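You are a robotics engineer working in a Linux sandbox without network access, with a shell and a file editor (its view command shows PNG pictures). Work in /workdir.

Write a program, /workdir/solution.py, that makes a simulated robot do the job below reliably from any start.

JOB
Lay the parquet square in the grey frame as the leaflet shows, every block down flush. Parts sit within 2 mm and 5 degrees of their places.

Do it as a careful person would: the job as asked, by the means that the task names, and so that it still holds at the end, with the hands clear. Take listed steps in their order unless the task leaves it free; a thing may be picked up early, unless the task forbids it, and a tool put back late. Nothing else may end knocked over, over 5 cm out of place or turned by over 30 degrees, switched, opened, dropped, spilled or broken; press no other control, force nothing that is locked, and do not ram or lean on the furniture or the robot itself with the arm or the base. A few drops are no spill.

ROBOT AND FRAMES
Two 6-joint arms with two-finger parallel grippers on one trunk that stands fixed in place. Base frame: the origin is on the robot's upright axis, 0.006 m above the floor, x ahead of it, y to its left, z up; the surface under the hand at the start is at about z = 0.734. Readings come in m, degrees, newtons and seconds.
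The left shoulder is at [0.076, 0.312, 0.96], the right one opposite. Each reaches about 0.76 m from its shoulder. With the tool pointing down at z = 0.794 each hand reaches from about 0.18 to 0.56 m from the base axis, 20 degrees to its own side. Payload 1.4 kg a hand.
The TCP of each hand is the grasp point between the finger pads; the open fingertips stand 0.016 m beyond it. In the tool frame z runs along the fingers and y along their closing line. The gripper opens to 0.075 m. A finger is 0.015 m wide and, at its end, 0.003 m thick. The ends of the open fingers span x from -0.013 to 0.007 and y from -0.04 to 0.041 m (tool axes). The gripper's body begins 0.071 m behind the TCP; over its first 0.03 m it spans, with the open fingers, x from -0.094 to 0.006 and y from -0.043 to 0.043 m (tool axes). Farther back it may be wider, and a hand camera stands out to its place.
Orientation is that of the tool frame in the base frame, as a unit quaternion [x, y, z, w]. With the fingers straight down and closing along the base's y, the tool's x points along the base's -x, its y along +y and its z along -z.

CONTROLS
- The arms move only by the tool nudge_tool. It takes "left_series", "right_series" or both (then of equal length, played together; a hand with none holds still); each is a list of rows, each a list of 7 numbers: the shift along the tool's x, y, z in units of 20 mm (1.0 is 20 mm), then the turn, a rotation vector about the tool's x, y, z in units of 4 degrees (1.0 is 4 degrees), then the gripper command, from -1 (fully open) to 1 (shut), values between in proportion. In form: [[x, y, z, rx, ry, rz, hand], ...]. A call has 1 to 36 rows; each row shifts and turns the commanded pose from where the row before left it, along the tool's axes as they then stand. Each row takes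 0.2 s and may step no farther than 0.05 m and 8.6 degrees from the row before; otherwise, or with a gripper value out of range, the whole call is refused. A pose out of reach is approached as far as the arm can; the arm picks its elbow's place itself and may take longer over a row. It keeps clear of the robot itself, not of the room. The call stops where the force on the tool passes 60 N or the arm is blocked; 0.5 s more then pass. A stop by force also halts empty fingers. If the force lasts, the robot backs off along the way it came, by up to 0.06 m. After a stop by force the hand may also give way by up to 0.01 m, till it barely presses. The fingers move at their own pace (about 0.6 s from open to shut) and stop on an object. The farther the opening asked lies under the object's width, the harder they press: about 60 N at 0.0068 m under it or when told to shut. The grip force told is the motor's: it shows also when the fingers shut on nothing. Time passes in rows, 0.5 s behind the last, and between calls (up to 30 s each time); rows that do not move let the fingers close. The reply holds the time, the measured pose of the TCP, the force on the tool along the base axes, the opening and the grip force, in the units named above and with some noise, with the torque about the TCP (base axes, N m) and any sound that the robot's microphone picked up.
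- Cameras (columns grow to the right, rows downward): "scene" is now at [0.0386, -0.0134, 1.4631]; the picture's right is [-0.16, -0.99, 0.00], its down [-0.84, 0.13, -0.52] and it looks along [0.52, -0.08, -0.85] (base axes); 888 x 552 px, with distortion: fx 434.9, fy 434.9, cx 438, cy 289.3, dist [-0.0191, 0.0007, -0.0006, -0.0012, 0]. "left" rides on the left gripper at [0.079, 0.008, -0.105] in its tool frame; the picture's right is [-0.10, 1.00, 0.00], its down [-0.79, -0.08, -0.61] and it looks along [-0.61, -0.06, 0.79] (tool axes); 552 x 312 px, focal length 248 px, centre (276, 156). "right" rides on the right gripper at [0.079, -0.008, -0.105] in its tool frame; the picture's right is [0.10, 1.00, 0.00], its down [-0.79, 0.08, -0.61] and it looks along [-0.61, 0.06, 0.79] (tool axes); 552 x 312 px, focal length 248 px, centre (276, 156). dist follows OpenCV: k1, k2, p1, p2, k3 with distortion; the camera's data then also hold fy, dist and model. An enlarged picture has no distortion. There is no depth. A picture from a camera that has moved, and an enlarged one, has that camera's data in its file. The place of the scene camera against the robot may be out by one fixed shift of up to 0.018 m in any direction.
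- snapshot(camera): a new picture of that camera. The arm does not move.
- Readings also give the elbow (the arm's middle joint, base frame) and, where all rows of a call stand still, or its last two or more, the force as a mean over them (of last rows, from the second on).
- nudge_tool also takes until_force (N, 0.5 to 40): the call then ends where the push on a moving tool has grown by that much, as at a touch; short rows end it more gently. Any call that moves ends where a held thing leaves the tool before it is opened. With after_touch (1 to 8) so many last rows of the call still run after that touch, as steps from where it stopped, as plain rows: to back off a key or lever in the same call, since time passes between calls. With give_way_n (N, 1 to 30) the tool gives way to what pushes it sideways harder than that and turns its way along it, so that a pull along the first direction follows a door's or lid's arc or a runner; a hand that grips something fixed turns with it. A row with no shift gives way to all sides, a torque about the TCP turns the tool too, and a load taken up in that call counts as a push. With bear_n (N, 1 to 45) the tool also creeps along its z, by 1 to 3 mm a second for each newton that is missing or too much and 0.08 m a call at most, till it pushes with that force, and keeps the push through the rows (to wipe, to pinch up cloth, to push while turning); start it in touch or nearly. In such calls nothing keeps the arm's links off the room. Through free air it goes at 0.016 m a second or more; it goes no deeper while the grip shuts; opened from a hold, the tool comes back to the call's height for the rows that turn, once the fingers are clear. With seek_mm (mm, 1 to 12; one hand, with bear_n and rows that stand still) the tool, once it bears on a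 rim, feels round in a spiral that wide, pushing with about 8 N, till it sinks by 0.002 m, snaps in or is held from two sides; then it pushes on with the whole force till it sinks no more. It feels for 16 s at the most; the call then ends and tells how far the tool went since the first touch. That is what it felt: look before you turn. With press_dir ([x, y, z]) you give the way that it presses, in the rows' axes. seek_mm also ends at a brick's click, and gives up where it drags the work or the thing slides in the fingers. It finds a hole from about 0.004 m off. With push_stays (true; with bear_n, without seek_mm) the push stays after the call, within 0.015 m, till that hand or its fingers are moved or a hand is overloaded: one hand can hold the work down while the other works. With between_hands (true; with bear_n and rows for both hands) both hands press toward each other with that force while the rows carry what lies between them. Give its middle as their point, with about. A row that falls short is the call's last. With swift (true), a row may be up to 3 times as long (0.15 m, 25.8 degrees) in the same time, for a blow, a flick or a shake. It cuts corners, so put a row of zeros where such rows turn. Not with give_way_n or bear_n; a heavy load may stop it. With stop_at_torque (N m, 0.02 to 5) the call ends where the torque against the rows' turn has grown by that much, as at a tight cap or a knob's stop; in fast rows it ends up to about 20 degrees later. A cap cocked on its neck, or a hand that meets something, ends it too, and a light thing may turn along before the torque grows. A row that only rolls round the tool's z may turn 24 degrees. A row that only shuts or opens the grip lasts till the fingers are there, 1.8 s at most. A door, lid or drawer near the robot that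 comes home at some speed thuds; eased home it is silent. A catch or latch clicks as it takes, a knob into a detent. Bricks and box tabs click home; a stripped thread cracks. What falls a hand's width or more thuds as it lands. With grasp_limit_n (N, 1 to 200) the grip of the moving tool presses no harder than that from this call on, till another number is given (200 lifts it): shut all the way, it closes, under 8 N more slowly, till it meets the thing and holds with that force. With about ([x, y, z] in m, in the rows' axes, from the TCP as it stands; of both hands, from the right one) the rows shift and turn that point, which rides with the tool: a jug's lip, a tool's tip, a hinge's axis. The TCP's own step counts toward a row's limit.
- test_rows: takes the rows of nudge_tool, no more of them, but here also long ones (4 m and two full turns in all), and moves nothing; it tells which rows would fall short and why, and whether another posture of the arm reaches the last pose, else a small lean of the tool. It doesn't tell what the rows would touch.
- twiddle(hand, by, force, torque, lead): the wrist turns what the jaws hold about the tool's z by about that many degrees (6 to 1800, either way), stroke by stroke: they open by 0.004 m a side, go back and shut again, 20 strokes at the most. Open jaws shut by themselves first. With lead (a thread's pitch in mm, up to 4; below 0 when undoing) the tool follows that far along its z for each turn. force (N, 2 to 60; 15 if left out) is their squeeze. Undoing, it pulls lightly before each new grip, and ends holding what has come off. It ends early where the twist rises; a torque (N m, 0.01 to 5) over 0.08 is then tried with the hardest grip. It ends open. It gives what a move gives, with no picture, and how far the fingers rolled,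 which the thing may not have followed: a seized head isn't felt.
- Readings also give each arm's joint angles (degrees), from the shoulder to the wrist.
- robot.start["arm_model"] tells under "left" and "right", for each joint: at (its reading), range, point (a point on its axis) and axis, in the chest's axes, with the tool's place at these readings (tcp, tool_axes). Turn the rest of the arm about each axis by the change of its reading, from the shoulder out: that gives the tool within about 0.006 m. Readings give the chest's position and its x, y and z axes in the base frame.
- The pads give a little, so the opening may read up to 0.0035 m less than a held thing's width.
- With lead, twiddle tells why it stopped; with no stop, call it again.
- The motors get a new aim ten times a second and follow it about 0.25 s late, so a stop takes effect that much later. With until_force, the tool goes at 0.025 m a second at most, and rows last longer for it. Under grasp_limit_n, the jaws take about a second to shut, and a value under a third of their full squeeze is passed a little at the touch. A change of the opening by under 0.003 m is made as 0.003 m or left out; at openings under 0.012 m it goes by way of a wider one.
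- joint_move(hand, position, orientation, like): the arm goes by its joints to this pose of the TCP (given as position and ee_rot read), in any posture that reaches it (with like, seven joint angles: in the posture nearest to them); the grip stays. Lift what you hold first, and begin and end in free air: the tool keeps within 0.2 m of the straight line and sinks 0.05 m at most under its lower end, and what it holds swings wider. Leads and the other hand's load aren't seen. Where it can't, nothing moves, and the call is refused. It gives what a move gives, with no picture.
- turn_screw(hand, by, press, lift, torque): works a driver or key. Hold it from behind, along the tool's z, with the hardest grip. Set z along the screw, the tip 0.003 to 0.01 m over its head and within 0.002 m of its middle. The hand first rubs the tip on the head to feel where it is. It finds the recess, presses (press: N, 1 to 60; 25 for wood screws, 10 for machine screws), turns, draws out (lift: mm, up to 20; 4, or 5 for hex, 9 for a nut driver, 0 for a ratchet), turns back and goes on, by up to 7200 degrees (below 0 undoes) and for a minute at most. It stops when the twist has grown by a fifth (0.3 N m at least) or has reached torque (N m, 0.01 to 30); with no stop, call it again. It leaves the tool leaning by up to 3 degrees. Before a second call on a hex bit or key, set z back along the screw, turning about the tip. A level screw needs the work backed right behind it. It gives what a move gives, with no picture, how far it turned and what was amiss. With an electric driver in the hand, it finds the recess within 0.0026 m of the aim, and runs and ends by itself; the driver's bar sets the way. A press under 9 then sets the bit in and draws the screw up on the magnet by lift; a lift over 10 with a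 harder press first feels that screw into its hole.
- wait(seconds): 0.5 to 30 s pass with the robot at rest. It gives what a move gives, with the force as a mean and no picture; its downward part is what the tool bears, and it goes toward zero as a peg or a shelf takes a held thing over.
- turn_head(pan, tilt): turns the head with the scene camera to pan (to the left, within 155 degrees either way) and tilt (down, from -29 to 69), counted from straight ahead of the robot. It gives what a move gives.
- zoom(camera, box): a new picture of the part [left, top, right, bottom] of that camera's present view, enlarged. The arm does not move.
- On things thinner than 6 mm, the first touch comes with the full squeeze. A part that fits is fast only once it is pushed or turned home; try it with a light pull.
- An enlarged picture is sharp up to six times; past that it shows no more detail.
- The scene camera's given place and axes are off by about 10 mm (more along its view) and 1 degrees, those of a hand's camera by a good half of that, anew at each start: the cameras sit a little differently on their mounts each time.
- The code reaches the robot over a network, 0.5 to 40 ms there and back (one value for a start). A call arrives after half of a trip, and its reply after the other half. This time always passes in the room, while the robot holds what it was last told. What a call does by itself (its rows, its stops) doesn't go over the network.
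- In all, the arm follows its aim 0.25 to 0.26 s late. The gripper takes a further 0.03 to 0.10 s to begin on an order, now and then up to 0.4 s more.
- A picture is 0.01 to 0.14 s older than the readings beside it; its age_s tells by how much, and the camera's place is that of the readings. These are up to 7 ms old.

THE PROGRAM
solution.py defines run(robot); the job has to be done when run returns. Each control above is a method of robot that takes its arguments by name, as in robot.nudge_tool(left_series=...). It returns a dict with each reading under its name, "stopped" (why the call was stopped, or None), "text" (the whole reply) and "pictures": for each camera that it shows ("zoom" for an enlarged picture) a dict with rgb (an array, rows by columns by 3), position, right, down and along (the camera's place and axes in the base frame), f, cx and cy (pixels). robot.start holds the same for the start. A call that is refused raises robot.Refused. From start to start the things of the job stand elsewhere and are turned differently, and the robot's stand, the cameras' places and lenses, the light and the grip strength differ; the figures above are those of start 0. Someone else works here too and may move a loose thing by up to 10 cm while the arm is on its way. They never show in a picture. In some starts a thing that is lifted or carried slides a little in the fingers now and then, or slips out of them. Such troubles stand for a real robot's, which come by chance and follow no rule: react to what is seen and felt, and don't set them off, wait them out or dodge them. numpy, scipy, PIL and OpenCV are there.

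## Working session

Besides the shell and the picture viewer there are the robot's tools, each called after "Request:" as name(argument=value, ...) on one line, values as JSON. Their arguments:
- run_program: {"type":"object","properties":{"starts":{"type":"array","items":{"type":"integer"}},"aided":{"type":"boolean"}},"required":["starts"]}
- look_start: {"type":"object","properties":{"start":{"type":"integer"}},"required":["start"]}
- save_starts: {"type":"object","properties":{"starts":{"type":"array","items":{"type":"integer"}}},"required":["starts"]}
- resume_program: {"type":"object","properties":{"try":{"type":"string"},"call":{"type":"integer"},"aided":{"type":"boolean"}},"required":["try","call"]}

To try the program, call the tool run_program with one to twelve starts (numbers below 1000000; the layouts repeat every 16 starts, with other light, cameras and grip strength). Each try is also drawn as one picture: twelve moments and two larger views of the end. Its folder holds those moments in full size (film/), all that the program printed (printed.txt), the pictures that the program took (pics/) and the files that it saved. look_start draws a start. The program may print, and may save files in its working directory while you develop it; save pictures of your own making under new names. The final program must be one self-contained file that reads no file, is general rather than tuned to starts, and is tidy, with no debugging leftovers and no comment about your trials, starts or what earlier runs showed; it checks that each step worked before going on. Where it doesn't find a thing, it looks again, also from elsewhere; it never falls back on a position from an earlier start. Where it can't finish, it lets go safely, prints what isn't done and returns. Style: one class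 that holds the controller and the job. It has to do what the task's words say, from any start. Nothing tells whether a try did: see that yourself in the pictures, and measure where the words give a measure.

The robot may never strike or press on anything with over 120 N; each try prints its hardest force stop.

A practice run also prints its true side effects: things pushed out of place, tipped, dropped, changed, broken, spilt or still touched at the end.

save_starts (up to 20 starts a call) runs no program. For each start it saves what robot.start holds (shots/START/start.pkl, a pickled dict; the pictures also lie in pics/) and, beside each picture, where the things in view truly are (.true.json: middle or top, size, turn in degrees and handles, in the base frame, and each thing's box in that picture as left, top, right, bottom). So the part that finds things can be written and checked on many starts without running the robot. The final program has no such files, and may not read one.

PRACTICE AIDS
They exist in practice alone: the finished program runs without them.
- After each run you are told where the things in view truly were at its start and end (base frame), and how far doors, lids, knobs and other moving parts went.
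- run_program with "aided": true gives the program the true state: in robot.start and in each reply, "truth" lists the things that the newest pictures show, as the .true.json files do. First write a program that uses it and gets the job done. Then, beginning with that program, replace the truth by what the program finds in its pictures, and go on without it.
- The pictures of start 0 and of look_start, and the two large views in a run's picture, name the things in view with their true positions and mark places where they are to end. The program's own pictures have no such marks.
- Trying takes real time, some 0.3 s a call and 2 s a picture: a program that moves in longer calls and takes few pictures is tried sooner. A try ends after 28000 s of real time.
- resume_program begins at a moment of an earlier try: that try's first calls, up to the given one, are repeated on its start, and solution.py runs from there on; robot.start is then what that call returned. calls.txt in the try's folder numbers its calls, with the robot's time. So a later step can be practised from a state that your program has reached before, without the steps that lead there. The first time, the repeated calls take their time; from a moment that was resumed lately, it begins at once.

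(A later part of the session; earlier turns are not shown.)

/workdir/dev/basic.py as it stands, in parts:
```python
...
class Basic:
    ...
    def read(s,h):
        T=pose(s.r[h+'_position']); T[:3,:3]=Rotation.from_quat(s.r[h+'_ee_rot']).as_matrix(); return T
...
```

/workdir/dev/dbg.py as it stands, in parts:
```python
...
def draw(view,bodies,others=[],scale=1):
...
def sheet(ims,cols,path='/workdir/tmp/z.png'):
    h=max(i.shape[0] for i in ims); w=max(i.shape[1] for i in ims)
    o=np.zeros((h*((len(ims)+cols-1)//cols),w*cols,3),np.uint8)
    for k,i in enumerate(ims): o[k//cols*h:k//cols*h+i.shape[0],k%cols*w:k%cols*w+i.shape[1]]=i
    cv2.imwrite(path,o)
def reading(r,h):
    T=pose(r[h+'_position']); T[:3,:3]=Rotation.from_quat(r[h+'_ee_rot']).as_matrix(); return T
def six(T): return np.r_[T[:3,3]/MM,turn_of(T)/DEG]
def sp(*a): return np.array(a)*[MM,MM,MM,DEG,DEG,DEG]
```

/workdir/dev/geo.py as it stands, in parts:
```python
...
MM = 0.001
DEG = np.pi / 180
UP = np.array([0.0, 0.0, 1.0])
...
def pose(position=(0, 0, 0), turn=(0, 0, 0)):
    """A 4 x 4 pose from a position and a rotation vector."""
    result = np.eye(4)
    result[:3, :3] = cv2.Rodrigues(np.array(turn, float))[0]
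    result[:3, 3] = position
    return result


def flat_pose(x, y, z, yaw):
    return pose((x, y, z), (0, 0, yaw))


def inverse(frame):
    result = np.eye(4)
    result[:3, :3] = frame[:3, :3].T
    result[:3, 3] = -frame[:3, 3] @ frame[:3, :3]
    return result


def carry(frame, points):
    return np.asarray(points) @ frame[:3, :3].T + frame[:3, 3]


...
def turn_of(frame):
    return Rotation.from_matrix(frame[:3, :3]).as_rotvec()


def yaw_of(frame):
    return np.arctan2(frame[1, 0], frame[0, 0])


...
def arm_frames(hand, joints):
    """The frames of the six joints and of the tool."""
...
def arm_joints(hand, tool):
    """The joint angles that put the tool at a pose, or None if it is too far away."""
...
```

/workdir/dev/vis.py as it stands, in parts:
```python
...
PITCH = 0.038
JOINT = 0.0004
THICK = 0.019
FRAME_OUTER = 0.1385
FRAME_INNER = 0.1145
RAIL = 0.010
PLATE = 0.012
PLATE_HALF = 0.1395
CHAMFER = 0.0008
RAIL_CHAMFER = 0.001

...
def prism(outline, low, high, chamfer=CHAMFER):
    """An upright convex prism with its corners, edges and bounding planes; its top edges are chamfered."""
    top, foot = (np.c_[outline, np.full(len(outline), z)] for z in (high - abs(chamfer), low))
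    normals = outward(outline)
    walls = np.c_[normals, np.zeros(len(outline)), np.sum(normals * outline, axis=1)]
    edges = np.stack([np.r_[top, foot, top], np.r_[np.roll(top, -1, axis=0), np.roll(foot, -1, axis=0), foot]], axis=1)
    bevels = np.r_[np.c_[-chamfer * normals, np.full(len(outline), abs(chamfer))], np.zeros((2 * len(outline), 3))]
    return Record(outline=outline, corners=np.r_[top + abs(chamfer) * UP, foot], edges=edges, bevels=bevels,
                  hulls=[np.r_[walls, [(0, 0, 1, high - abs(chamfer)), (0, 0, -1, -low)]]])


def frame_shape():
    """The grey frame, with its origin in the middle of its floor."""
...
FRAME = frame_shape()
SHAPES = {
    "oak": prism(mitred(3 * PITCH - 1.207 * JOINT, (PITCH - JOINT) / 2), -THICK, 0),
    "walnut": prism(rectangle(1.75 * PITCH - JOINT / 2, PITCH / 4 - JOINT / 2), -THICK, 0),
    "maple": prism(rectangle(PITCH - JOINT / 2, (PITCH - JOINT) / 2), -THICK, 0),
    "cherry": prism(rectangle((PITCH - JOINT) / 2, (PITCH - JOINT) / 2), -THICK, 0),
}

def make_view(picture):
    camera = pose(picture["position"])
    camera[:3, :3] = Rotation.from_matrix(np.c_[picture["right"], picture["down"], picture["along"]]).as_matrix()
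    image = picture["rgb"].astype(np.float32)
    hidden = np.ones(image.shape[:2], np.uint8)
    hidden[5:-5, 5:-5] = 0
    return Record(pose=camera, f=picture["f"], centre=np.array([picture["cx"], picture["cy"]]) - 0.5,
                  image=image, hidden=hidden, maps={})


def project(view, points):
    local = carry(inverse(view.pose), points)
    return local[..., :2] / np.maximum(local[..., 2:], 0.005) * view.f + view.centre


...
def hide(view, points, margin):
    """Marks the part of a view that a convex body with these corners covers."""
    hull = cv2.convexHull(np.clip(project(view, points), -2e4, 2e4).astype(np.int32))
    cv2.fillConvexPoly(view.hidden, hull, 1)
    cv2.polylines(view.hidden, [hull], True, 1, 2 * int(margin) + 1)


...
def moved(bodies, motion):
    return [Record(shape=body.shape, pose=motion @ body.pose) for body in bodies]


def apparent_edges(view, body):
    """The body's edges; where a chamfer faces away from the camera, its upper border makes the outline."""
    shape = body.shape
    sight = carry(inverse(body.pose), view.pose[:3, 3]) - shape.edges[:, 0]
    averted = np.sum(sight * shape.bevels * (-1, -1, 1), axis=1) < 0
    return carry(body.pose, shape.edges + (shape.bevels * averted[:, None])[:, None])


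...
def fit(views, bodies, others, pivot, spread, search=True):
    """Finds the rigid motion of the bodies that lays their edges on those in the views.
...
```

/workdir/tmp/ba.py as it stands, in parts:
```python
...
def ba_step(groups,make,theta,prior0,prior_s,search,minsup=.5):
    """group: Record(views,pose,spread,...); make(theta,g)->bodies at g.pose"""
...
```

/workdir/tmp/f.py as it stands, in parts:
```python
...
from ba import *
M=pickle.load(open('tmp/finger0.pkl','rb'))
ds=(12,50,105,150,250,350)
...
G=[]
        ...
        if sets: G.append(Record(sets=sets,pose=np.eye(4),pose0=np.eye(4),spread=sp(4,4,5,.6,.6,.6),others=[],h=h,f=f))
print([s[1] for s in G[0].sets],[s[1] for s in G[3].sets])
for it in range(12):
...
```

View /workdir/tmp/z.png

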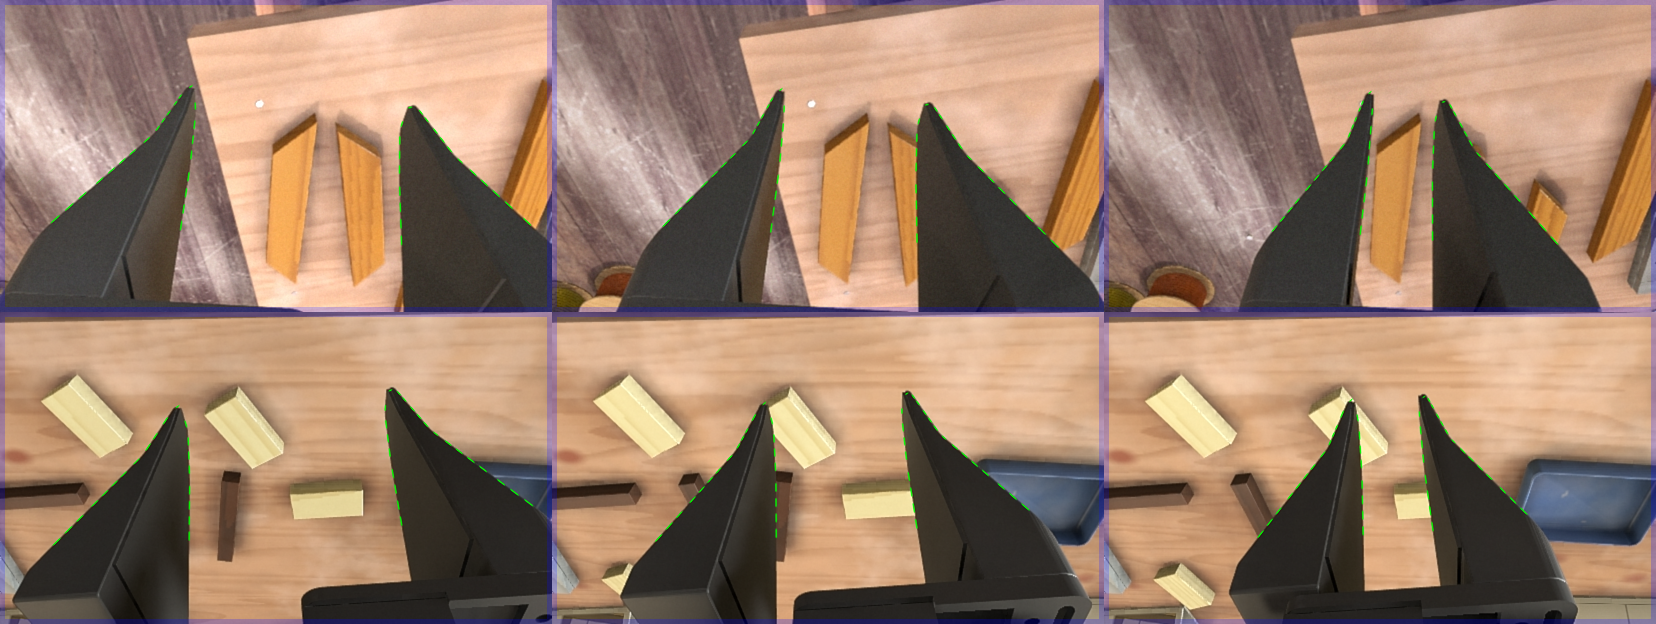

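```bash
cd /workdir; python3 - <<'E'
s=open('tmp/f.py').read()
a=s.index('M=pickle'); b=s.index('G=[]')
s=s[:a]+'''
OZ=np.array([-47,-34,-16.5,-11,3.5,14.5])*MM
th=np.array([22.2,16.8,9.5,7.5,4.9,3.0, 16,-4.2,-33.4,1.2,7.0,7.0])*MM; th0=th.copy()
IDX=[(0,1),(1,2),(2,3),(3,4),(4,5),(6,7),(7,8),(8,9)]
def pts(th):
    return np.r_[np.c_[np.interp(OZ,OZ[[0,-1]],th[10:12]),th[:6],OZ],[[3*MM,th[12],th[6]],[th[7],th[12],th[6]],[th[13],th[12],2*MM],[th[8],th[9],-16.3*MM]]]
th=np.r_[th,.15*MM,-16.6*MM]; th0=th.copy(); ps=np.full(len(th),3*MM); ps[[6,10,11]]=.01*MM
def make(th,g,gap):
    P=pts(th)
    return [Record(shape=Record(edges=(P*[1,sg,1])[np.array(IDX)],bevels=np.zeros((len(IDX),3)),hulls=[]),pose=g.pose@pose((0,sg*gap/2,0))) for sg in (-1,1)]
'''+s[b:s.index('print([s[1]')]+'''
for it in range(10):
    th=ba_step(G,make,th,th0,ps,it in (0,4))
print(pts(th)/MM)
A=np.array([six(g.pose) for g in G]); print(A.mean(0),A.std(0))
# repeatability: fit from two of three gaps
for g in G[:5]:
    o=[]
    for skip in range(3):
        k=Record(**vars(g)); k.sets=[s for i,s in enumerate(g.sets) if i!=skip]
        import io,contextlib
        with contextlib.redirect_stdout(io.StringIO()): ba_step([k],make,th,th,ps*1e-4,False)
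        o.append(six(k.pose))
    print(np.ptp(o,axis=0))
pickle.dump((th,[(g.f,g.h,g.pose) for g in G]),open('tmp/finger1.pkl','wb'))
'''
open('tmp/f2.py','w').write(s)
E
python3 tmp/f2.py | tail -18
```

```text
sup 0.998 min 0.98 medres 0.049 step 0.000
sup 0.998 min 0.98 medres 0.049 step 0.000
[[  7.    22.36 -47.  ]
 [  7.    16.97 -34.  ]
 [  7.     9.66 -16.5 ]
 [  7.     7.45 -11.  ]
 [  7.     4.9    3.5 ]
 [  7.     2.97  14.5 ]
 [  3.     0.05  16.  ]
 [ -4.1    0.05  16.  ]
 [-16.66   0.05   2.  ]
 [-33.75   1.26 -16.3 ]]
[ 0.85 -0.63 -1.04 -0.03 -0.2   0.05] [5.28 3.37 4.62 0.44 0.35 0.35]
[0.16 0.01 0.27 0.01 0.03 0.02]
[0.19 0.05 0.4  0.01 0.06 0.05]
[0.01 0.02 0.05 0.01 0.01 0.04]
[0.04 0.02 0.12 0.03 0.01 0.08]
[0.12 0.01 0.28 0.03 0.05 0.01]
```

```bash
cd /workdir; python3 - <<'E'
s=open('dev/vis.py').read()
s=s.replace('''def make_view(''','''def box(xs, ys, zs):
    return np.array(list(itertools.product(xs, ys, zs))) * MM


# The gripper in its tool frame. A finger's y counts outward from its pad.
FINGER_LINES = [np.array([(7, 22.36, -47), (7, 16.97, -34), (7, 9.66, -16.5), (7, 7.45, -11), (7, 4.9, 3.5), (7, 2.97, 14.5)]) * MM,
                np.array([(3, 0.05, 16), (-4.1, 0.05, 16), (-16.66, 0.05, 2), (-33.75, 1.26, -16.3)]) * MM]
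FINGER_EDGES = np.concatenate([np.stack([line[:-1], line[1:]], axis=1) for line in FINGER_LINES])
FINGER_PARTS = [np.r_[box((-4, 7), (0, 3), (16,)), box((-30, 7), (0, 8), (-12,))],
                np.r_[box((-30, 7), (0, 8), (-12,)), box((-70, 7), (0, 25), (-52, -71))]]
PALM = box((-94, 7), (-50, 50), (-100, -53))


def both_fingers(points, gap):
    return [(points + (0, gap / 2, 0)) * (1, side, 1) for side in (-1, 1)]


def finger_bodies(gap):
    return [Record(shape=Record(edges=edges, bevels=0 * edges[:, 0], hulls=[]), pose=np.eye(4))
            for edges in both_fingers(FINGER_EDGES, gap)]


def gripper_parts(gap):
    return [PALM] + [part for points in FINGER_PARTS for part in both_fingers(points, gap)]


def make_view(''')
open('dev/vis.py','w').write(s)
E
cat > tmp/g.py <<'E'
import sys; sys.path.insert(0,'tmp')
from ba import *
import vis
_,mounts=pickle.load(open('tmp/finger1.pkl','rb'))
G=[];S={}
for s,h,g in ((2,'left',(0.46,0.144,0.755,13*DEG)),(3,'right',(0.42,-0.16,0.755,-8*DEG))):
    f=f'runs/006_start{s}/log.pkl'; D=pickle.load(open(f,'rb')); L=D['log']
    vs=[make_view(e['pics']['zoom']) for e in L if e['tag']=='frame']
    F=Record(shape=FRAME,pose=flat_pose(*g))
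    r=fit(vs[:1],[F],[],F.pose,sp(10,10,15,1,1,2)); F.pose=r.motion@F.pose
    G.append(Record(sets=[(vs[1:],0)],pose=F.pose,pose0=F.pose,spread=sp(9,9,9,2,2,2),others=[],rel=np.eye(4),s=s,e=None))
    M=[m for a,b,m in mounts if a==f][0]
    for e in L:
        if e['tag'] in('pose','small'):
            v=make_view(e['pics'][h]); T=reading(e['r'],h); v.pose=T@inverse(M)@inverse(T)@v.pose
            for P in gripper_parts(e['r'][h+'_finger_gap']): hide(v,carry(T,P),5)
            G.append(Record(sets=[([v],0)],pose=T,pose0=T,spread=sp(10,10,10,3,3,3),others=[],rel=inverse(T)@F.pose,s=s,e=e,h=h,F=F.pose))
N=['FRAME_OUTER','FRAME_INNER','RAIL','PLATE','PLATE_HALF','RAIL_CHAMFER']
th=np.array([getattr(vis,n) for n in N]); th0=th.copy()
def make(th,g,_):
    for n,x in zip(N,th): setattr(vis,n,x)
    return [Record(shape=frame_shape(),pose=g.pose@g.rel)]
for it in range(7): th=ba_step(G,make,th,th0,np.array([2,.001,2,2,2,1])*MM,it==0,.75)
print(dict(zip(N,(th/MM).round(2).tolist())),ba_step.sd/MM)
out=[]
for g in G:
    if g.e is None: F=g.pose; continue
    true=F@inverse(g.pose@g.rel)@g.pose0
    out.append(dict(s=g.s,h=g.h,true=true,read=g.pose0,cmd=g.e['cmd'][g.h],r=g.e['r'],tag=g.e['tag'],sup=g.last.support if hasattr(g,'last') else 0,err=g.last.error if hasattr(g,'last') else None))
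pickle.dump(out,open('tmp/poses.pkl','wb'))
sheet([draw(g.sets[0][0][0],make(th,g,0)) for g in G[2:100:17]],3)
E
time python3 tmp/g.py
```

```text
support [0.9  0.8  0.97 1.   1.   1.   1.   1.   1.   1.   1.   1.   1.   1.   1.   1.   1.   0.99 0.7  0.9  0.9  1.   1.   0.98 0.98 1.   1.   0.82 0.91 1.   1.   0.64 1.
 0.88 0.65 0.73 0.87 0.94 0.93 0.92 0.96 1.   1.   0.87 0.99 1.   0.98 0.72 0.92 0.99 1.   0.93 1.   1.   1.   0.82 1.   1.   0.99 1.   1.   0.98 1.   0.99 1.   1.
 1.   0.98 0.99 0.99 1.   1.   0.8  0.84 1.   1.   1.   0.96 1.   1.   1.   1.   1.   1.   0.99 1.   1.   1.   0.89 1.   0.99 0.82 0.96 0.99 0.87 1.   0.99 0.99 1.
 1.   1.   1.  ]
sup 0.948 min 0.37 medres 0.183 step 0.796
sup 0.952 min 0.39 medres 0.113 step 0.155
sup 0.952 min 0.40 medres 0.101 step 0.044
sup 0.951 min 0.40 medres 0.098 step 0.012
sup 0.952 min 0.40 medres 0.097 step 0.004
sup 0.951 min 0.40 medres 0.097 step 0.001
{'FRAME_OUTER': 138.59, 'FRAME_INNER': 114.5, 'RAIL': 9.21, 'PLATE': 11.24, 'PLATE_HALF': 140.1, 'RAIL_CHAMFER': 1.09} [0.01 0.   0.02 0.21 0.08 0.02]
real	0m13.588s
user	0m13.033s
sys	0m0.768s
```

View /workdir/tmp/z.png

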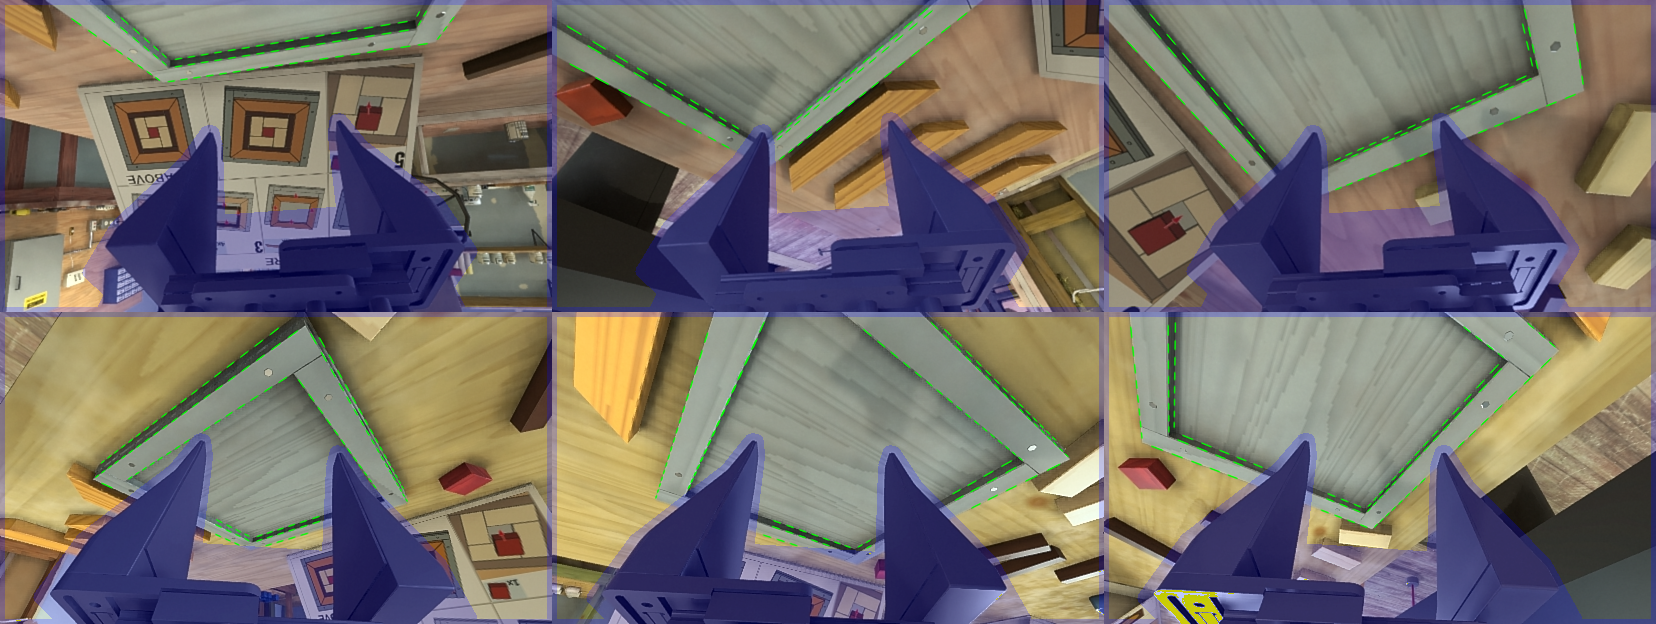

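```bash
cd /workdir; sed -i 's/^RAIL = .*/RAIL = 0.0092/; s/^PLATE_HALF = .*/PLATE_HALF = 0.14/; s/(-100, -53))/(-100, -57))/' dev/vis.py; cat > tmp/h.py <<'E'
import sys; sys.path.insert(0,'tmp')
from ba import *
import vis
G=[];GF=[]
for s,h,g in ((2,'left',(0.46,0.144,0.755,13*DEG)),(3,'right',(0.42,-0.16,0.755,-8*DEG))):
    D=pickle.load(open(f'runs/006_start{s}/log.pkl','rb')); L=D['log']
    vs=[make_view(e['pics']['zoom']) for e in L if e['tag']=='piece']; fr=[make_view(e['pics']['zoom']) for e in L if e['tag']=='frame']
    tr=D['truth'][:13]; zt={2:.7457,3:.7482}[s]
    cam0=vs[0].pose.copy()
    for it in range(3):
        obj=[];img=[];Bs=[]
        for v,t in zip(vs,tr):
            best=None
            for fl in ((0,np.pi) if 'oak' in t['name'] else (0,)):
                B=Record(shape=SHAPES[t['name'].split()[0]],pose=flat_pose(*t['centre'][:2],zt+THICK,t['yaw']*DEG+fl))
                r=fit([v],[B],[],B.pose,sp(10,10,6,.1,.1,1) if it==0 else sp(2,2,.01,.01,.01,1)); B.pose=r.motion@B.pose
                if best is None or r.support>best[0]: best=(r.support,B)
            Bs.append(best[1])
            if best[0]>.8: obj.append([*t['centre'][:2],zt+THICK]); img.append(project(v,best[1].pose[:3,3])/v.f-v.centre/v.f)
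        def res(x):
            q=carry(inverse(cam0@pose(x[:3],x[3:])),obj); return (q[:,:2]/q[:,2:]-img).ravel()*850
        o=optimize.least_squares(res,np.zeros(6),loss='soft_l1',x_scale=.01); cam=cam0@pose(o.x[:3],o.x[3:])
        for v in vs+fr: v.pose=cam
    print(len(obj),six(inverse(cam0)@cam),o.fun.std())
    for v,t,B in zip(vs,tr,Bs): G.append(Record(sets=[([v],t['name'].split()[0])],pose=B.pose,pose0=B.pose,spread=sp(2,2,.01,.01,.01,1),others=[]))
    F=Record(shape=FRAME,pose=flat_pose(*g)); r=fit(fr[:1],[F],[],F.pose,sp(10,10,15,1,1,2)); F.pose=r.motion@F.pose
    r=fit(fr[1:],[F],[],F.pose,sp(10,10,15,1,1,2),False); F.pose=r.motion@F.pose; print('frame',six(F.pose),zt,r.support)
    P=flat_pose(*F.pose[:2,3],zt,yaw_of(F.pose)); GF.append(Record(sets=[(fr[1:],0)],pose=P,pose0=P,spread=sp(2,2,.01,.01,.01,1),others=[]))
K=list(SHAPES); th=np.r_[np.array([SHAPES[k].outline[0] for k in K]).ravel(),THICK,CHAMFER]; th0=th.copy()
def make(th,g,k):
    i=K.index(k); return [Record(shape=prism((mitred if i==0 else rectangle)(*th[2*i:2*i+2]),-th[8],0,th[9]),pose=g.pose)]
ps=np.full(10,MM); ps[9]=.01*MM
for it in range(3): th=ba_step(G,make,th,th0,ps,False,.7)
print(th*2/MM,ba_step.sd*2/MM)
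N=['FRAME_OUTER','FRAME_INNER','RAIL','PLATE','PLATE_HALF','RAIL_CHAMFER']
th=np.array([getattr(vis,n) for n in N]); th0=th.copy()
def make(th,g,_):
    for n,x in zip(N,th): setattr(vis,n,x)
    return [Record(shape=frame_shape(),pose=g.pose@pose((0,0,th[3])))]
for it in range(4): th=ba_step(GF,make,th,th0,np.array([2,2,.01,.01,1,.01])*MM,False,.5)
print(dict(zip(N,(th/MM).round(2).tolist())),ba_step.sd/MM)
E
time python3 tmp/h.py
```

```text
10 [-4.25 -2.41 -1.77 -0.07 -0.46 -1.12] 0.2531627591403071
frame [458.57 155.46 756.08   0.12   0.06  14.64] 0.7457 0.9683615819209039
10 [ 11.69 -19.84  -7.26  -0.25   0.31  -0.92] 0.2440477096767089
frame [ 436.48 -180.27  759.05   -0.02   -0.05   -7.15] 0.7482 0.9863169897377423
sup 0.907 min 0.69 medres 0.280 step 0.792
sup 0.988 min 0.92 medres 0.181 step 0.325
sup 0.987 min 0.89 medres 0.099 step 0.035
[226.99  37.68 132.64  18.61  75.68  37.76  37.7   37.69  35.7    1.6 ] [0.09 0.03 0.04 0.02 0.03 0.02 0.05 0.05 0.05 0.02]
sup 0.884 min 0.83 medres 0.504 step 0.423
sup 0.980 min 0.97 medres 0.238 step 0.069
sup 0.978 min 0.97 medres 0.203 step 0.027
sup 0.979 min 0.97 medres 0.197 step 0.009
{'FRAME_OUTER': 138.28, 'FRAME_INNER': 114.26, 'RAIL': 9.19, 'PLATE': 12.0, 'PLATE_HALF': 139.47, 'RAIL_CHAMFER': 1.02} [0.01 0.01 0.01 0.01 0.02 0.01]
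real	0m5.221s
user	0m4.836s
sys	0m0.612s
```

```bash
cd /workdir; python3 - <<'E'
s=open('dev/vis.py').read()
s=s.replace("for z in (high - abs(chamfer), low))","for z in (high - abs(chamfer), low + max(chamfer, 0)))")
s=s.replace("bevels = np.r_[np.c_[-chamfer * normals, np.full(len(outline), abs(chamfer))], np.zeros((2 * len(outline), 3))]",
"upper = np.c_[-chamfer * normals, np.full(len(outline), abs(chamfer))]\n    bevels = np.r_[upper, upper * (1, 1, -1) * (chamfer > 0), 0 * upper]")
s=s.replace("np.r_[top + abs(chamfer) * UP, foot]","np.r_[top + abs(chamfer) * UP, foot - max(chamfer, 0) * UP]")
s=s.replace("its top edges are chamfered","its level edges are chamfered")
s=s.replace("    averted = np.sum(sight * shape.bevels * (-1, -1, 1), axis=1) < 0\n    return carry(body.pose, shape.edges + (shape.bevels * averted[:, None])[:, None])","    from_low = np.sum(sight * shape.bevels * (-1, -1, 1), axis=1) * shape.bevels[:, 2] < 0\n    return carry(body.pose, shape.edges + (shape.bevels * from_low[:, None])[:, None])")
s=s.replace("where a chamfer faces away from the camera, its upper border makes the outline","seen from low down, a chamfer's inner border makes the outline")
s=s.replace("CHAMFER = 0.0008","CHAMFER = 0.001").replace("JOINT = 0.0004","JOINT = 0.0003").replace("FRAME_OUTER = 0.1385","FRAME_OUTER = 0.13855").replace("PLATE_HALF = 0.14","PLATE_HALF = 0.1402").replace("PLATE = 0.012","PLATE = 0.011")
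open('dev/vis.py','w').write(s)
s=open('tmp/h.py').read()
s=s.replace("G=[];GF=[]","G=[];GF=[];GH=[];_,mounts=pickle.load(open('tmp/finger1.pkl','rb'))")
s=s.replace("K=list(SHAPES)","""    M=[m for a,b,m in mounts if a==f'runs/006_start{s}/log.pkl'][0]
    for e in L:
        if e['tag'] in('pose','small','sidehand'):
            v=make_view(e['pics'][h]); T=reading(e['r'],h); v.pose=T@inverse(M)@inverse(T)@v.pose
            for Q in gripper_parts(e['r'][h+'_finger_gap']): hide(v,carry(T,Q),5)
            GH.append(Record(sets=[([v],0)],pose=T,pose0=T,spread=sp(8,8,8,2.5,2.5,2.5),others=[],s=s,e=e,h=h,F=flat_pose(*F.pose[:3,3],yaw_of(F.pose)),Bs=Bs,eye=cam[:3,3],zt=zt))
K=list(SHAPES)""")
s=s[:s.index("N=['FRAME")]+"""
th=np.array([114.5,24.05,9.2,1.6])*MM; th0=th.copy()
def make(th,g,_):
    k=th[0]/.1145; top=g.eye+(carry(g.F,[0,0,.0092])-g.eye)*k; F=g.F.copy(); F[:3,3]=top-UP*th[2]
    vis.FRAME_INNER=th[0]; vis.FRAME_OUTER=th[0]+th[1]; vis.RAIL=th[2]; vis.PLATE=F[2,3]-g.zt; vis.PLATE_HALF=vis.FRAME_OUTER+th[3]
    return moved([Record(shape=frame_shape(),pose=F)]+g.Bs,g.pose@inverse(g.pose0))
for it in range(4): th=ba_step(GH,make,th,th0,np.full(4,MM),it==0,.7)
print(th/MM,ba_step.sd/MM,vis.PLATE); make(th,GH[0],0); print(vis.PLATE)
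pickle.dump([dict(s=g.s,h=g.h,true=g.pose0@inverse(g.pose)@g.pose0,read=g.pose0,cmd=g.e['cmd'][g.h],r=g.e['r'],tag=g.e['tag'],sup=g.last.support,err=g.last.error) for g in GH if hasattr(g,'last')],open('tmp/poses.pkl','wb'))
"""
open('tmp/h2.py','w').write(s)
E
time python3 tmp/h2.py
cat > tmp/i.py <<'E'
import sys; sys.path.insert(0,'dev')
from dbg import *
P=pickle.load(open('tmp/poses.pkl','rb'))
for s in (2,3):
    Q=[p for p in P if p['s']==s and p['sup']>.85 and p['err'][:3].max()<.6*MM]
    for p in Q[:22]:
        h=p['h']; q=arm_joints(h,p['read'])
        print(p['tag'][:5],(q/DEG).round(0),six(inverse(p['read'])@p['true']).round(1),((arm_joints(h,p['true'])-q)/DEG).round(1))
    print(len(Q))
E
python3 tmp/i.py
```

```text
13 [-4.91 -2.45 -1.69 -0.08 -0.41 -1.11] 0.26788158295373926
frame [458.65 155.5  755.79   0.07   0.06  14.61] 0.7457 0.9683615819209039
13 [ 11.43 -20.15  -7.08  -0.28   0.33  -0.92] 0.24114529707624568
frame [ 436.52 -180.29  758.75   -0.03   -0.03   -7.15] 0.7482 0.9885974914481186
sup 0.988 min 0.90 medres 0.113 step 0.084
sup 0.988 min 0.89 medres 0.094 step 0.037
sup 0.987 min 0.89 medres 0.095 step 0.017
[227.    37.69 132.59  18.61  75.67  37.76  37.7   37.69  38.09   2.  ] [0.09 0.03 0.04 0.02 0.03 0.02 0.05 0.05 0.06 0.02]
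support [0.98 0.98 0.97 0.93 0.99 1.   0.   0.97 0.89 0.98 1.   1.   0.97 0.97 0.98 0.99 0.98 0.98 0.99 0.99 0.98 0.98 0.98 0.99 0.93 0.96 0.97 0.98 0.97 0.99 0.94 0.91 0.96
 0.96 0.96 0.97 0.95 0.97 0.98 0.97 0.96 0.98 0.96 0.83 0.94 0.93 0.94 0.97 0.96 1.   0.94 0.96 0.97 0.96 0.96 0.97 0.98 0.99 0.98 0.96 0.99 0.96 1.   0.98 0.   0.95
 1.   1.   1.   0.96 0.99 0.98 0.99 1.   0.99 0.98 0.99 0.99 1.   0.98 0.99 0.99 0.98 0.97 0.99 1.   0.96 0.99 1.   0.99 0.96 0.97 0.96 0.96 0.96 0.98 0.97 0.99 0.98
 0.97 0.96 0.99 0.9  0.98 0.98 0.94 0.93 0.99 0.96 0.99 1.   0.98 0.99 0.99 0.99 0.97]
sup 0.955 min 0.00 medres 0.185 step 0.147
sup 0.960 min 0.00 medres 0.128 step 0.069
sup 0.960 min 0.00 medres 0.126 step 0.028
[114.31  24.17   9.13   1.36] [0.01 0.02 0.02 0.04] 0.011733364574662342
0.011343266184258294
sideh [-36.  36.  80.  65.   0. -36.] [ 2.8 -8.7 -0.6  3.3 -2.7  1.7] [-0.9 -3.2  4.6 -5.6  1.   0.7]
sideh [-45.  34.  85.  63.   0.  64.] [-14.3   0.4  -0.3  -3.1  -2.7   1.6] [-1.4 -2.5  3.5 -4.9  1.   0.1]
sideh [-33.  32.  88.  64.  29.  97.] [-10.8   6.1   2.5  -3.6  -0.6   3.9] [-1.2 -3.1  4.3 -5.8  1.1  0.6]
sideh [-33.  30.  90.  61.   1. -83.] [ 9.8 -2.8 -2.9  4.2  0.5  1.9] [-1.1 -3.1  4.3 -5.3  1.   0.8]
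sideh [-54.  11. 136. -11. -44. -35.] [ -4.4  -8.5 -13.6   2.3  -1.6  -0.8] [-2.1 -2.5  1.4 -1.2 -0.5 -0.3]
pose [-21.  49.  71.  67.  34. 102.] [-7.7  3.3  2.1 -3.8  0.2  4.3] [-0.8 -4.6  7.6 -8.1  0.7  0.9]
pose [-21.  25. 107.  11. -20. -25.] [ -2.8  -3.1 -10.8   2.3  -3.    0.5] [-0.6 -3.4  4.4 -4.7  0.5  1.3]
pose [-13.  15. 116.  38.   7.  36.] [-6.3 -2.8 -3.2 -1.7 -3.9  2.4] [-0.7 -3.5  3.7 -4.4  0.8  1.2]
pose [-45.  24. 101.  51. -23. -80.] [ 9.6 -5.8 -7.5  3.8  0.5  0.1] [-1.5 -2.4  2.8 -3.8  0.9 -0. ]
pose [-11.  14. 112.  40. -22. -55.] [ 2.1 -1.4 -7.2  3.8 -1.4  0.3] [-0.5 -3.9  4.  -4.2  0.9  1.4]
small [-11.  13. 112.  41. -22. -55.] [ 2.  -1.7 -6.8  3.8 -1.4  0.4] [-0.5 -3.8  3.9 -4.2  1.   1.4]
small [-11.  13. 112.  40. -22. -54.] [ 2.  -1.7 -7.3  3.8 -1.5  0.4] [-0.5 -3.9  4.  -4.2  0.9  1.4]
small [-10.  14. 111.  40. -22. -54.] [ 2.1 -1.6 -7.   3.9 -1.5  0.4] [-0.5 -3.9  4.2 -4.4  0.9  1.5]
small [-11.  13. 112.  40. -22. -54.] [ 1.4 -0.9 -6.5  3.7 -1.5  0.3] [-0.3 -3.8  4.  -4.2  1.   1.5]
small [-11.  12. 115.  40. -22. -54.] [ 0.9 -0.7 -6.4  3.7 -1.4  0.2] [-0.2 -3.8  3.8 -4.   1.   1.5]
small [-10.  12. 113.  40. -22. -54.] [ 1.4 -1.  -6.9  3.8 -1.5  0.3] [-0.3 -3.9  4.  -4.2  1.   1.5]
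small [ -9.  12. 113.  39. -22. -53.] [ 1.5 -1.8 -6.9  3.8 -1.6  0.4] [-0.4 -3.8  3.9 -4.1  1.   1.5]
small [-10.  12. 113.  39. -22. -54.] [ 0.5 -0.5 -6.4  3.7 -1.5  0.2] [-0.1 -3.9  4.  -4.3  1.   1.6]
small [-12.  13. 113.  40. -22. -55.] [ 0.9 -1.2 -6.5  3.8 -1.4  0.2] [-0.2 -3.8  3.9 -4.2  1.   1.5]
small [-11.  13. 113.  40. -22. -54.] [ 2.2 -1.9 -7.1  3.9 -1.4  0.4] [-0.5 -3.8  4.  -4.2  1.   1.4]
pose [-26.  41.  80.  55. -19. -80.] [ 5.1 -1.5 -5.   3.9  0.4  0.3] [-0.5 -3.5  5.4 -5.7  1.   1.1]
pose [-27.  39.  80.  51.   2.  12.] [-4.  -5.3 -2.2  0.  -4.   1.7] [-0.6 -3.4  5.1 -5.7  0.8  1. ]
53
sideh [36. 36. 79. 65. -1. 36.] [ 1.1  4.6  1.3 -1.2 -2.3 -2.1] [ 0.9 -1.9  3.  -3.7  0.4 -1.2]
sideh [ 42.  38.  76.  65.  -0. -18.] [-6.   3.8  1.8  1.2 -2.2 -1.9] [ 1.1 -1.5  2.5 -3.5  0.5 -0.8]
sideh [ 33.  32.  88.  64. -29. -97.] [-6.6 -4.3  3.9  2.2  1.1 -3.3] [ 1.5 -2.2  3.3 -4.5  0.8 -0.3]
sideh [33. 30. 90. 61. -1. 83.] [ 5.3  1.1 -0.1 -2.7 -0.7 -2.2] [ 1.  -2.   3.  -3.7  0.3 -1.2]
sideh [ 54.  11. 136. -11.  44.  34.] [-2.   4.5 -8.4 -0.8 -1.5 -1.1] [ 1.8 -1.1  0.9 -1.   1.4 -1.1]
pose [ 39.  22. 106.  52.  13.  89.] [ 4.2  1.5 -2.2 -2.7 -0.2 -1.5] [ 0.8 -1.8  2.3 -3.1  0.2 -1.2]
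pose [  9.  -9. 141.  28. -10. -25.] [-3.8  0.8 -4.   1.5 -2.2 -2.8] [ 1.1 -3.   1.6 -1.5  0.9 -1.2]
pose [ 39.  18. 108.  29.  -3.  -6.] [-4.4  4.8 -1.5  0.6 -2.4 -2.4] [ 1.2 -1.5  2.  -2.9  0.9 -1.2]
pose [ 16.  24. 108.  31. -11. -37.] [-4.7  1.5 -2.9  1.9 -1.7 -2.8] [ 0.9 -2.2  2.7 -3.2  0.7 -1.4]
small [ 16.  24. 108.  33. -11. -37.] [-4.2  1.4 -2.3  1.9 -1.7 -2.8] [ 0.9 -2.2  2.7 -3.3  0.7 -1.4]
small [ 16.  24. 108.  33. -11. -37.] [-4.6  1.6 -2.7  1.8 -1.7 -2.8] [ 0.9 -2.2  2.6 -3.1  0.7 -1.4]
small [ 16.  26. 106.  33. -11. -38.] [-4.   1.6 -2.7  1.9 -1.7 -2.8] [ 0.9 -2.3  2.9 -3.3  0.6 -1.5]
small [ 16.  26. 107.  32. -11. -38.] [-3.7  0.9 -2.4  1.9 -1.6 -2.7] [ 0.8 -2.1  2.7 -3.2  0.7 -1.4]
small [ 16.  24. 110.  32. -11. -37.] [-3.2  0.  -2.5  1.9 -1.6 -2.5] [ 0.7 -2.1  2.6 -3.1  0.7 -1.4]
small [ 16.  24. 109.  32. -11. -38.] [-3.7  0.5 -2.5  1.9 -1.7 -2.7] [ 0.7 -2.2  2.7 -3.2  0.7 -1.4]
small [ 17.  25. 108.  32. -11. -37.] [-3.3  0.1 -2.9  1.9 -1.7 -2.6] [ 0.6 -2.2  2.7 -3.2  0.6 -1.5]
small [ 16.  25. 108.  32. -11. -37.] [-4.5  1.7 -2.5  1.8 -1.7 -2.8] [ 1.  -2.2  2.7 -3.2  0.7 -1.4]
small [ 15.  25. 108.  32. -12. -39.] [-4.3  1.5 -2.5  1.9 -1.6 -2.8] [ 0.9 -2.2  2.7 -3.2  0.6 -1.4]
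small [ 16.  25. 108.  32. -12. -38.] [-3.3  0.1 -3.   1.9 -1.7 -2.6] [ 0.6 -2.2  2.8 -3.2  0.6 -1.5]
pose [ 27.  16. 110.  53. -10. -81.] [-6.3 -2.4 -0.5  2.6  0.1 -2.3] [ 1.3 -2.   2.3 -3.1  0.5 -0.6]
pose [ 15.  22. 105.  47.   9.  54.] [ 2.3  1.6 -3.  -2.3 -1.5 -1.9] [ 0.6 -2.3  2.7 -3.1 -0.1 -1.7]
pose [ 13.  22. 113.  39.  -1.  -7.] [-2.2  2.4 -1.5  0.3 -2.6 -2.3] [ 0.7 -2.1  2.4 -3.   0.  -1.5]
52
real	0m18.412s
user	0m17.255s
sys	0m1.383s
```

```bash
cd /workdir; sed -i 's/^RAIL = .*/RAIL = 0.0091/; s/^PLATE_HALF = .*/PLATE_HALF = 0.1396/; s/^FRAME_OUTER = .*/FRAME_OUTER = 0.1384/; s/^FRAME_INNER = .*/FRAME_INNER = 0.1143/; s/^PLATE = .*/PLATE = 0.0118/; s/3 \* PITCH - 1.207 \* JOINT/3 * PITCH - 1.5 * JOINT/' dev/vis.py
cat > tmp/i.py <<'E'
import sys; sys.path.insert(0,'dev')
from dbg import *
P=pickle.load(open('tmp/poses.pkl','rb'))
def feats(p):
    h=p['h']; T=p['read']; q=arm_joints(h,T); F=arm_frames(h,q); tip=T[:3,3]
    ax=np.array([f[:3,a] for f,a in zip(F,(2,1,1,1,0,2))]); J=np.c_[np.cross(ax,tip-np.array([f[:3,3] for f in F[:6]])),ax].T
    m=[(F[2][:3,3]*.5+F[1][:3,3]*.5,1.2,1),(F[2][:3,3]*.5+F[3][:3,3]*.5,.9,2),(F[4][:3,3],.8,3),(carry(T,[-.044,0,-.1]),.7,5)]
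    tau=np.array([sum(np.cross(c-F[j][:3,3],-UP*9.8*w)@ax[j] for c,w,k in m if k>=j) for j in range(6)])
    lag=np.clip((arm_joints(h,p['cmd'])-q-np.array([0,.25,.6,-.55,0,0])*DEG)/(.2*DEG),-1,1)
    base=np.eye(6); base[:3,3:]=np.cross(np.eye(3),tip-[.4,0,.75]).T
    tool=np.kron(np.eye(2),T[:3,:3])
    return dict(off=J*2*DEG,base=base*sp(20,20,20,1,1,1.5),tool=tool*sp(2,2,2,1,1,1),scale=J*(q-np.array([0,30,90,50,0,0])*DEG)*.01,grav=J*tau*np.array([0,.2,.3,1,1,1])*DEG,lag=J*lag*.3*DEG,sin=np.c_[J*np.sin(2*q),J*np.cos(2*q)]*.3*DEG)
for s in (2,3):
    Q=[p for p in P if p['s']==s and p['sup']>.85 and p['err'][:3].max()<.6*MM]
    Y=np.array([np.r_[(p['true']-p['read'])[:3,3],turn_of(p['true']@inverse(p['read']))] for p in Q]); Fs=[feats(p) for p in Q]; w=1/sp(.7,.7,.7,.15,.15,.15)
    for names in (['off'],['off','base'],['off','base','tool'],['off','base','tool','grav'],['off','base','tool','scale'],['off','base','tool','grav','lag'],['off','base','tool','grav','lag','scale'],['off','base','tool','grav','lag','scale','sin']):
        X=np.array([np.hstack([f[n] for n in names]) for f in Fs])*w[:,None]; y=Y*w; E=[]
        for i in range(len(Q)):
            A=np.delete(X,i,0).reshape(-1,X.shape[2]); c=np.linalg.solve(A.T@A+np.eye(X.shape[2]),A.T@np.delete(y,i,0).ravel()); E.append((y[i]-X[i]@c)/w/sp(1,1,1,1,1,1))
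        print(names[-1],len(names),np.sqrt(np.mean(np.square(E),0)))
        if len(names)==6: print(c.reshape(-1,6))
E
python3 tmp/i.py
```

```text
off 1 [2.49 3.03 3.54 0.22 0.33 0.19]
base 2 [0.82 1.14 0.45 0.13 0.14 0.16]
tool 3 [0.75 1.15 0.48 0.09 0.12 0.15]
grav 4 [0.65 1.04 0.31 0.09 0.11 0.16]
scale 4 [0.59 0.98 0.3  0.08 0.1  0.15]
lag 5 [0.45 0.54 0.34 0.08 0.09 0.08]
scale 6 [0.41 0.54 0.32 0.08 0.09 0.08]
[[-0.01 -0.17 -0.13 -1.98  0.56  0.86]
 [-0.76  0.1  -0.03  0.16  0.01  0.25]
 [-0.51  0.06 -0.69  0.08 -0.02  0.41]
 [ 0.   -0.    0.27  0.01  0.44 -0.  ]
 [-0.56 -0.06 -0.02 -0.02 -0.11 -0.13]
 [-0.12  0.31 -0.45 -0.57 -0.16  0.01]]
sin 7 [0.4  0.53 0.36 0.08 0.09 0.08]
off 1 [1.29 2.16 2.   0.3  0.27 0.21]
base 2 [0.71 0.96 0.44 0.23 0.13 0.18]
tool 3 [0.58 0.93 0.46 0.15 0.11 0.17]
grav 4 [0.55 0.89 0.35 0.12 0.11 0.17]
scale 4 [0.56 0.86 0.31 0.12 0.1  0.13]
lag 5 [0.38 0.35 0.31 0.08 0.09 0.05]
scale 6 [0.37 0.36 0.29 0.08 0.09 0.05]
[[ 0.07  0.25 -0.13 -1.31 -0.03 -0.85]
 [-0.39 -0.02  0.21 -0.15 -0.85 -0.09]
 [-0.65 -0.09 -0.55 -0.14  0.11 -0.39]
 [ 0.    0.09  0.27 -0.2   0.58 -0.  ]
 [-0.52 -0.1   0.1  -0.27 -0.32 -0.13]
 [-0.08  0.09 -0.2  -1.   -0.31 -0.07]]
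sin 7 [0.35 0.35 0.33 0.1  0.09 0.05]
```

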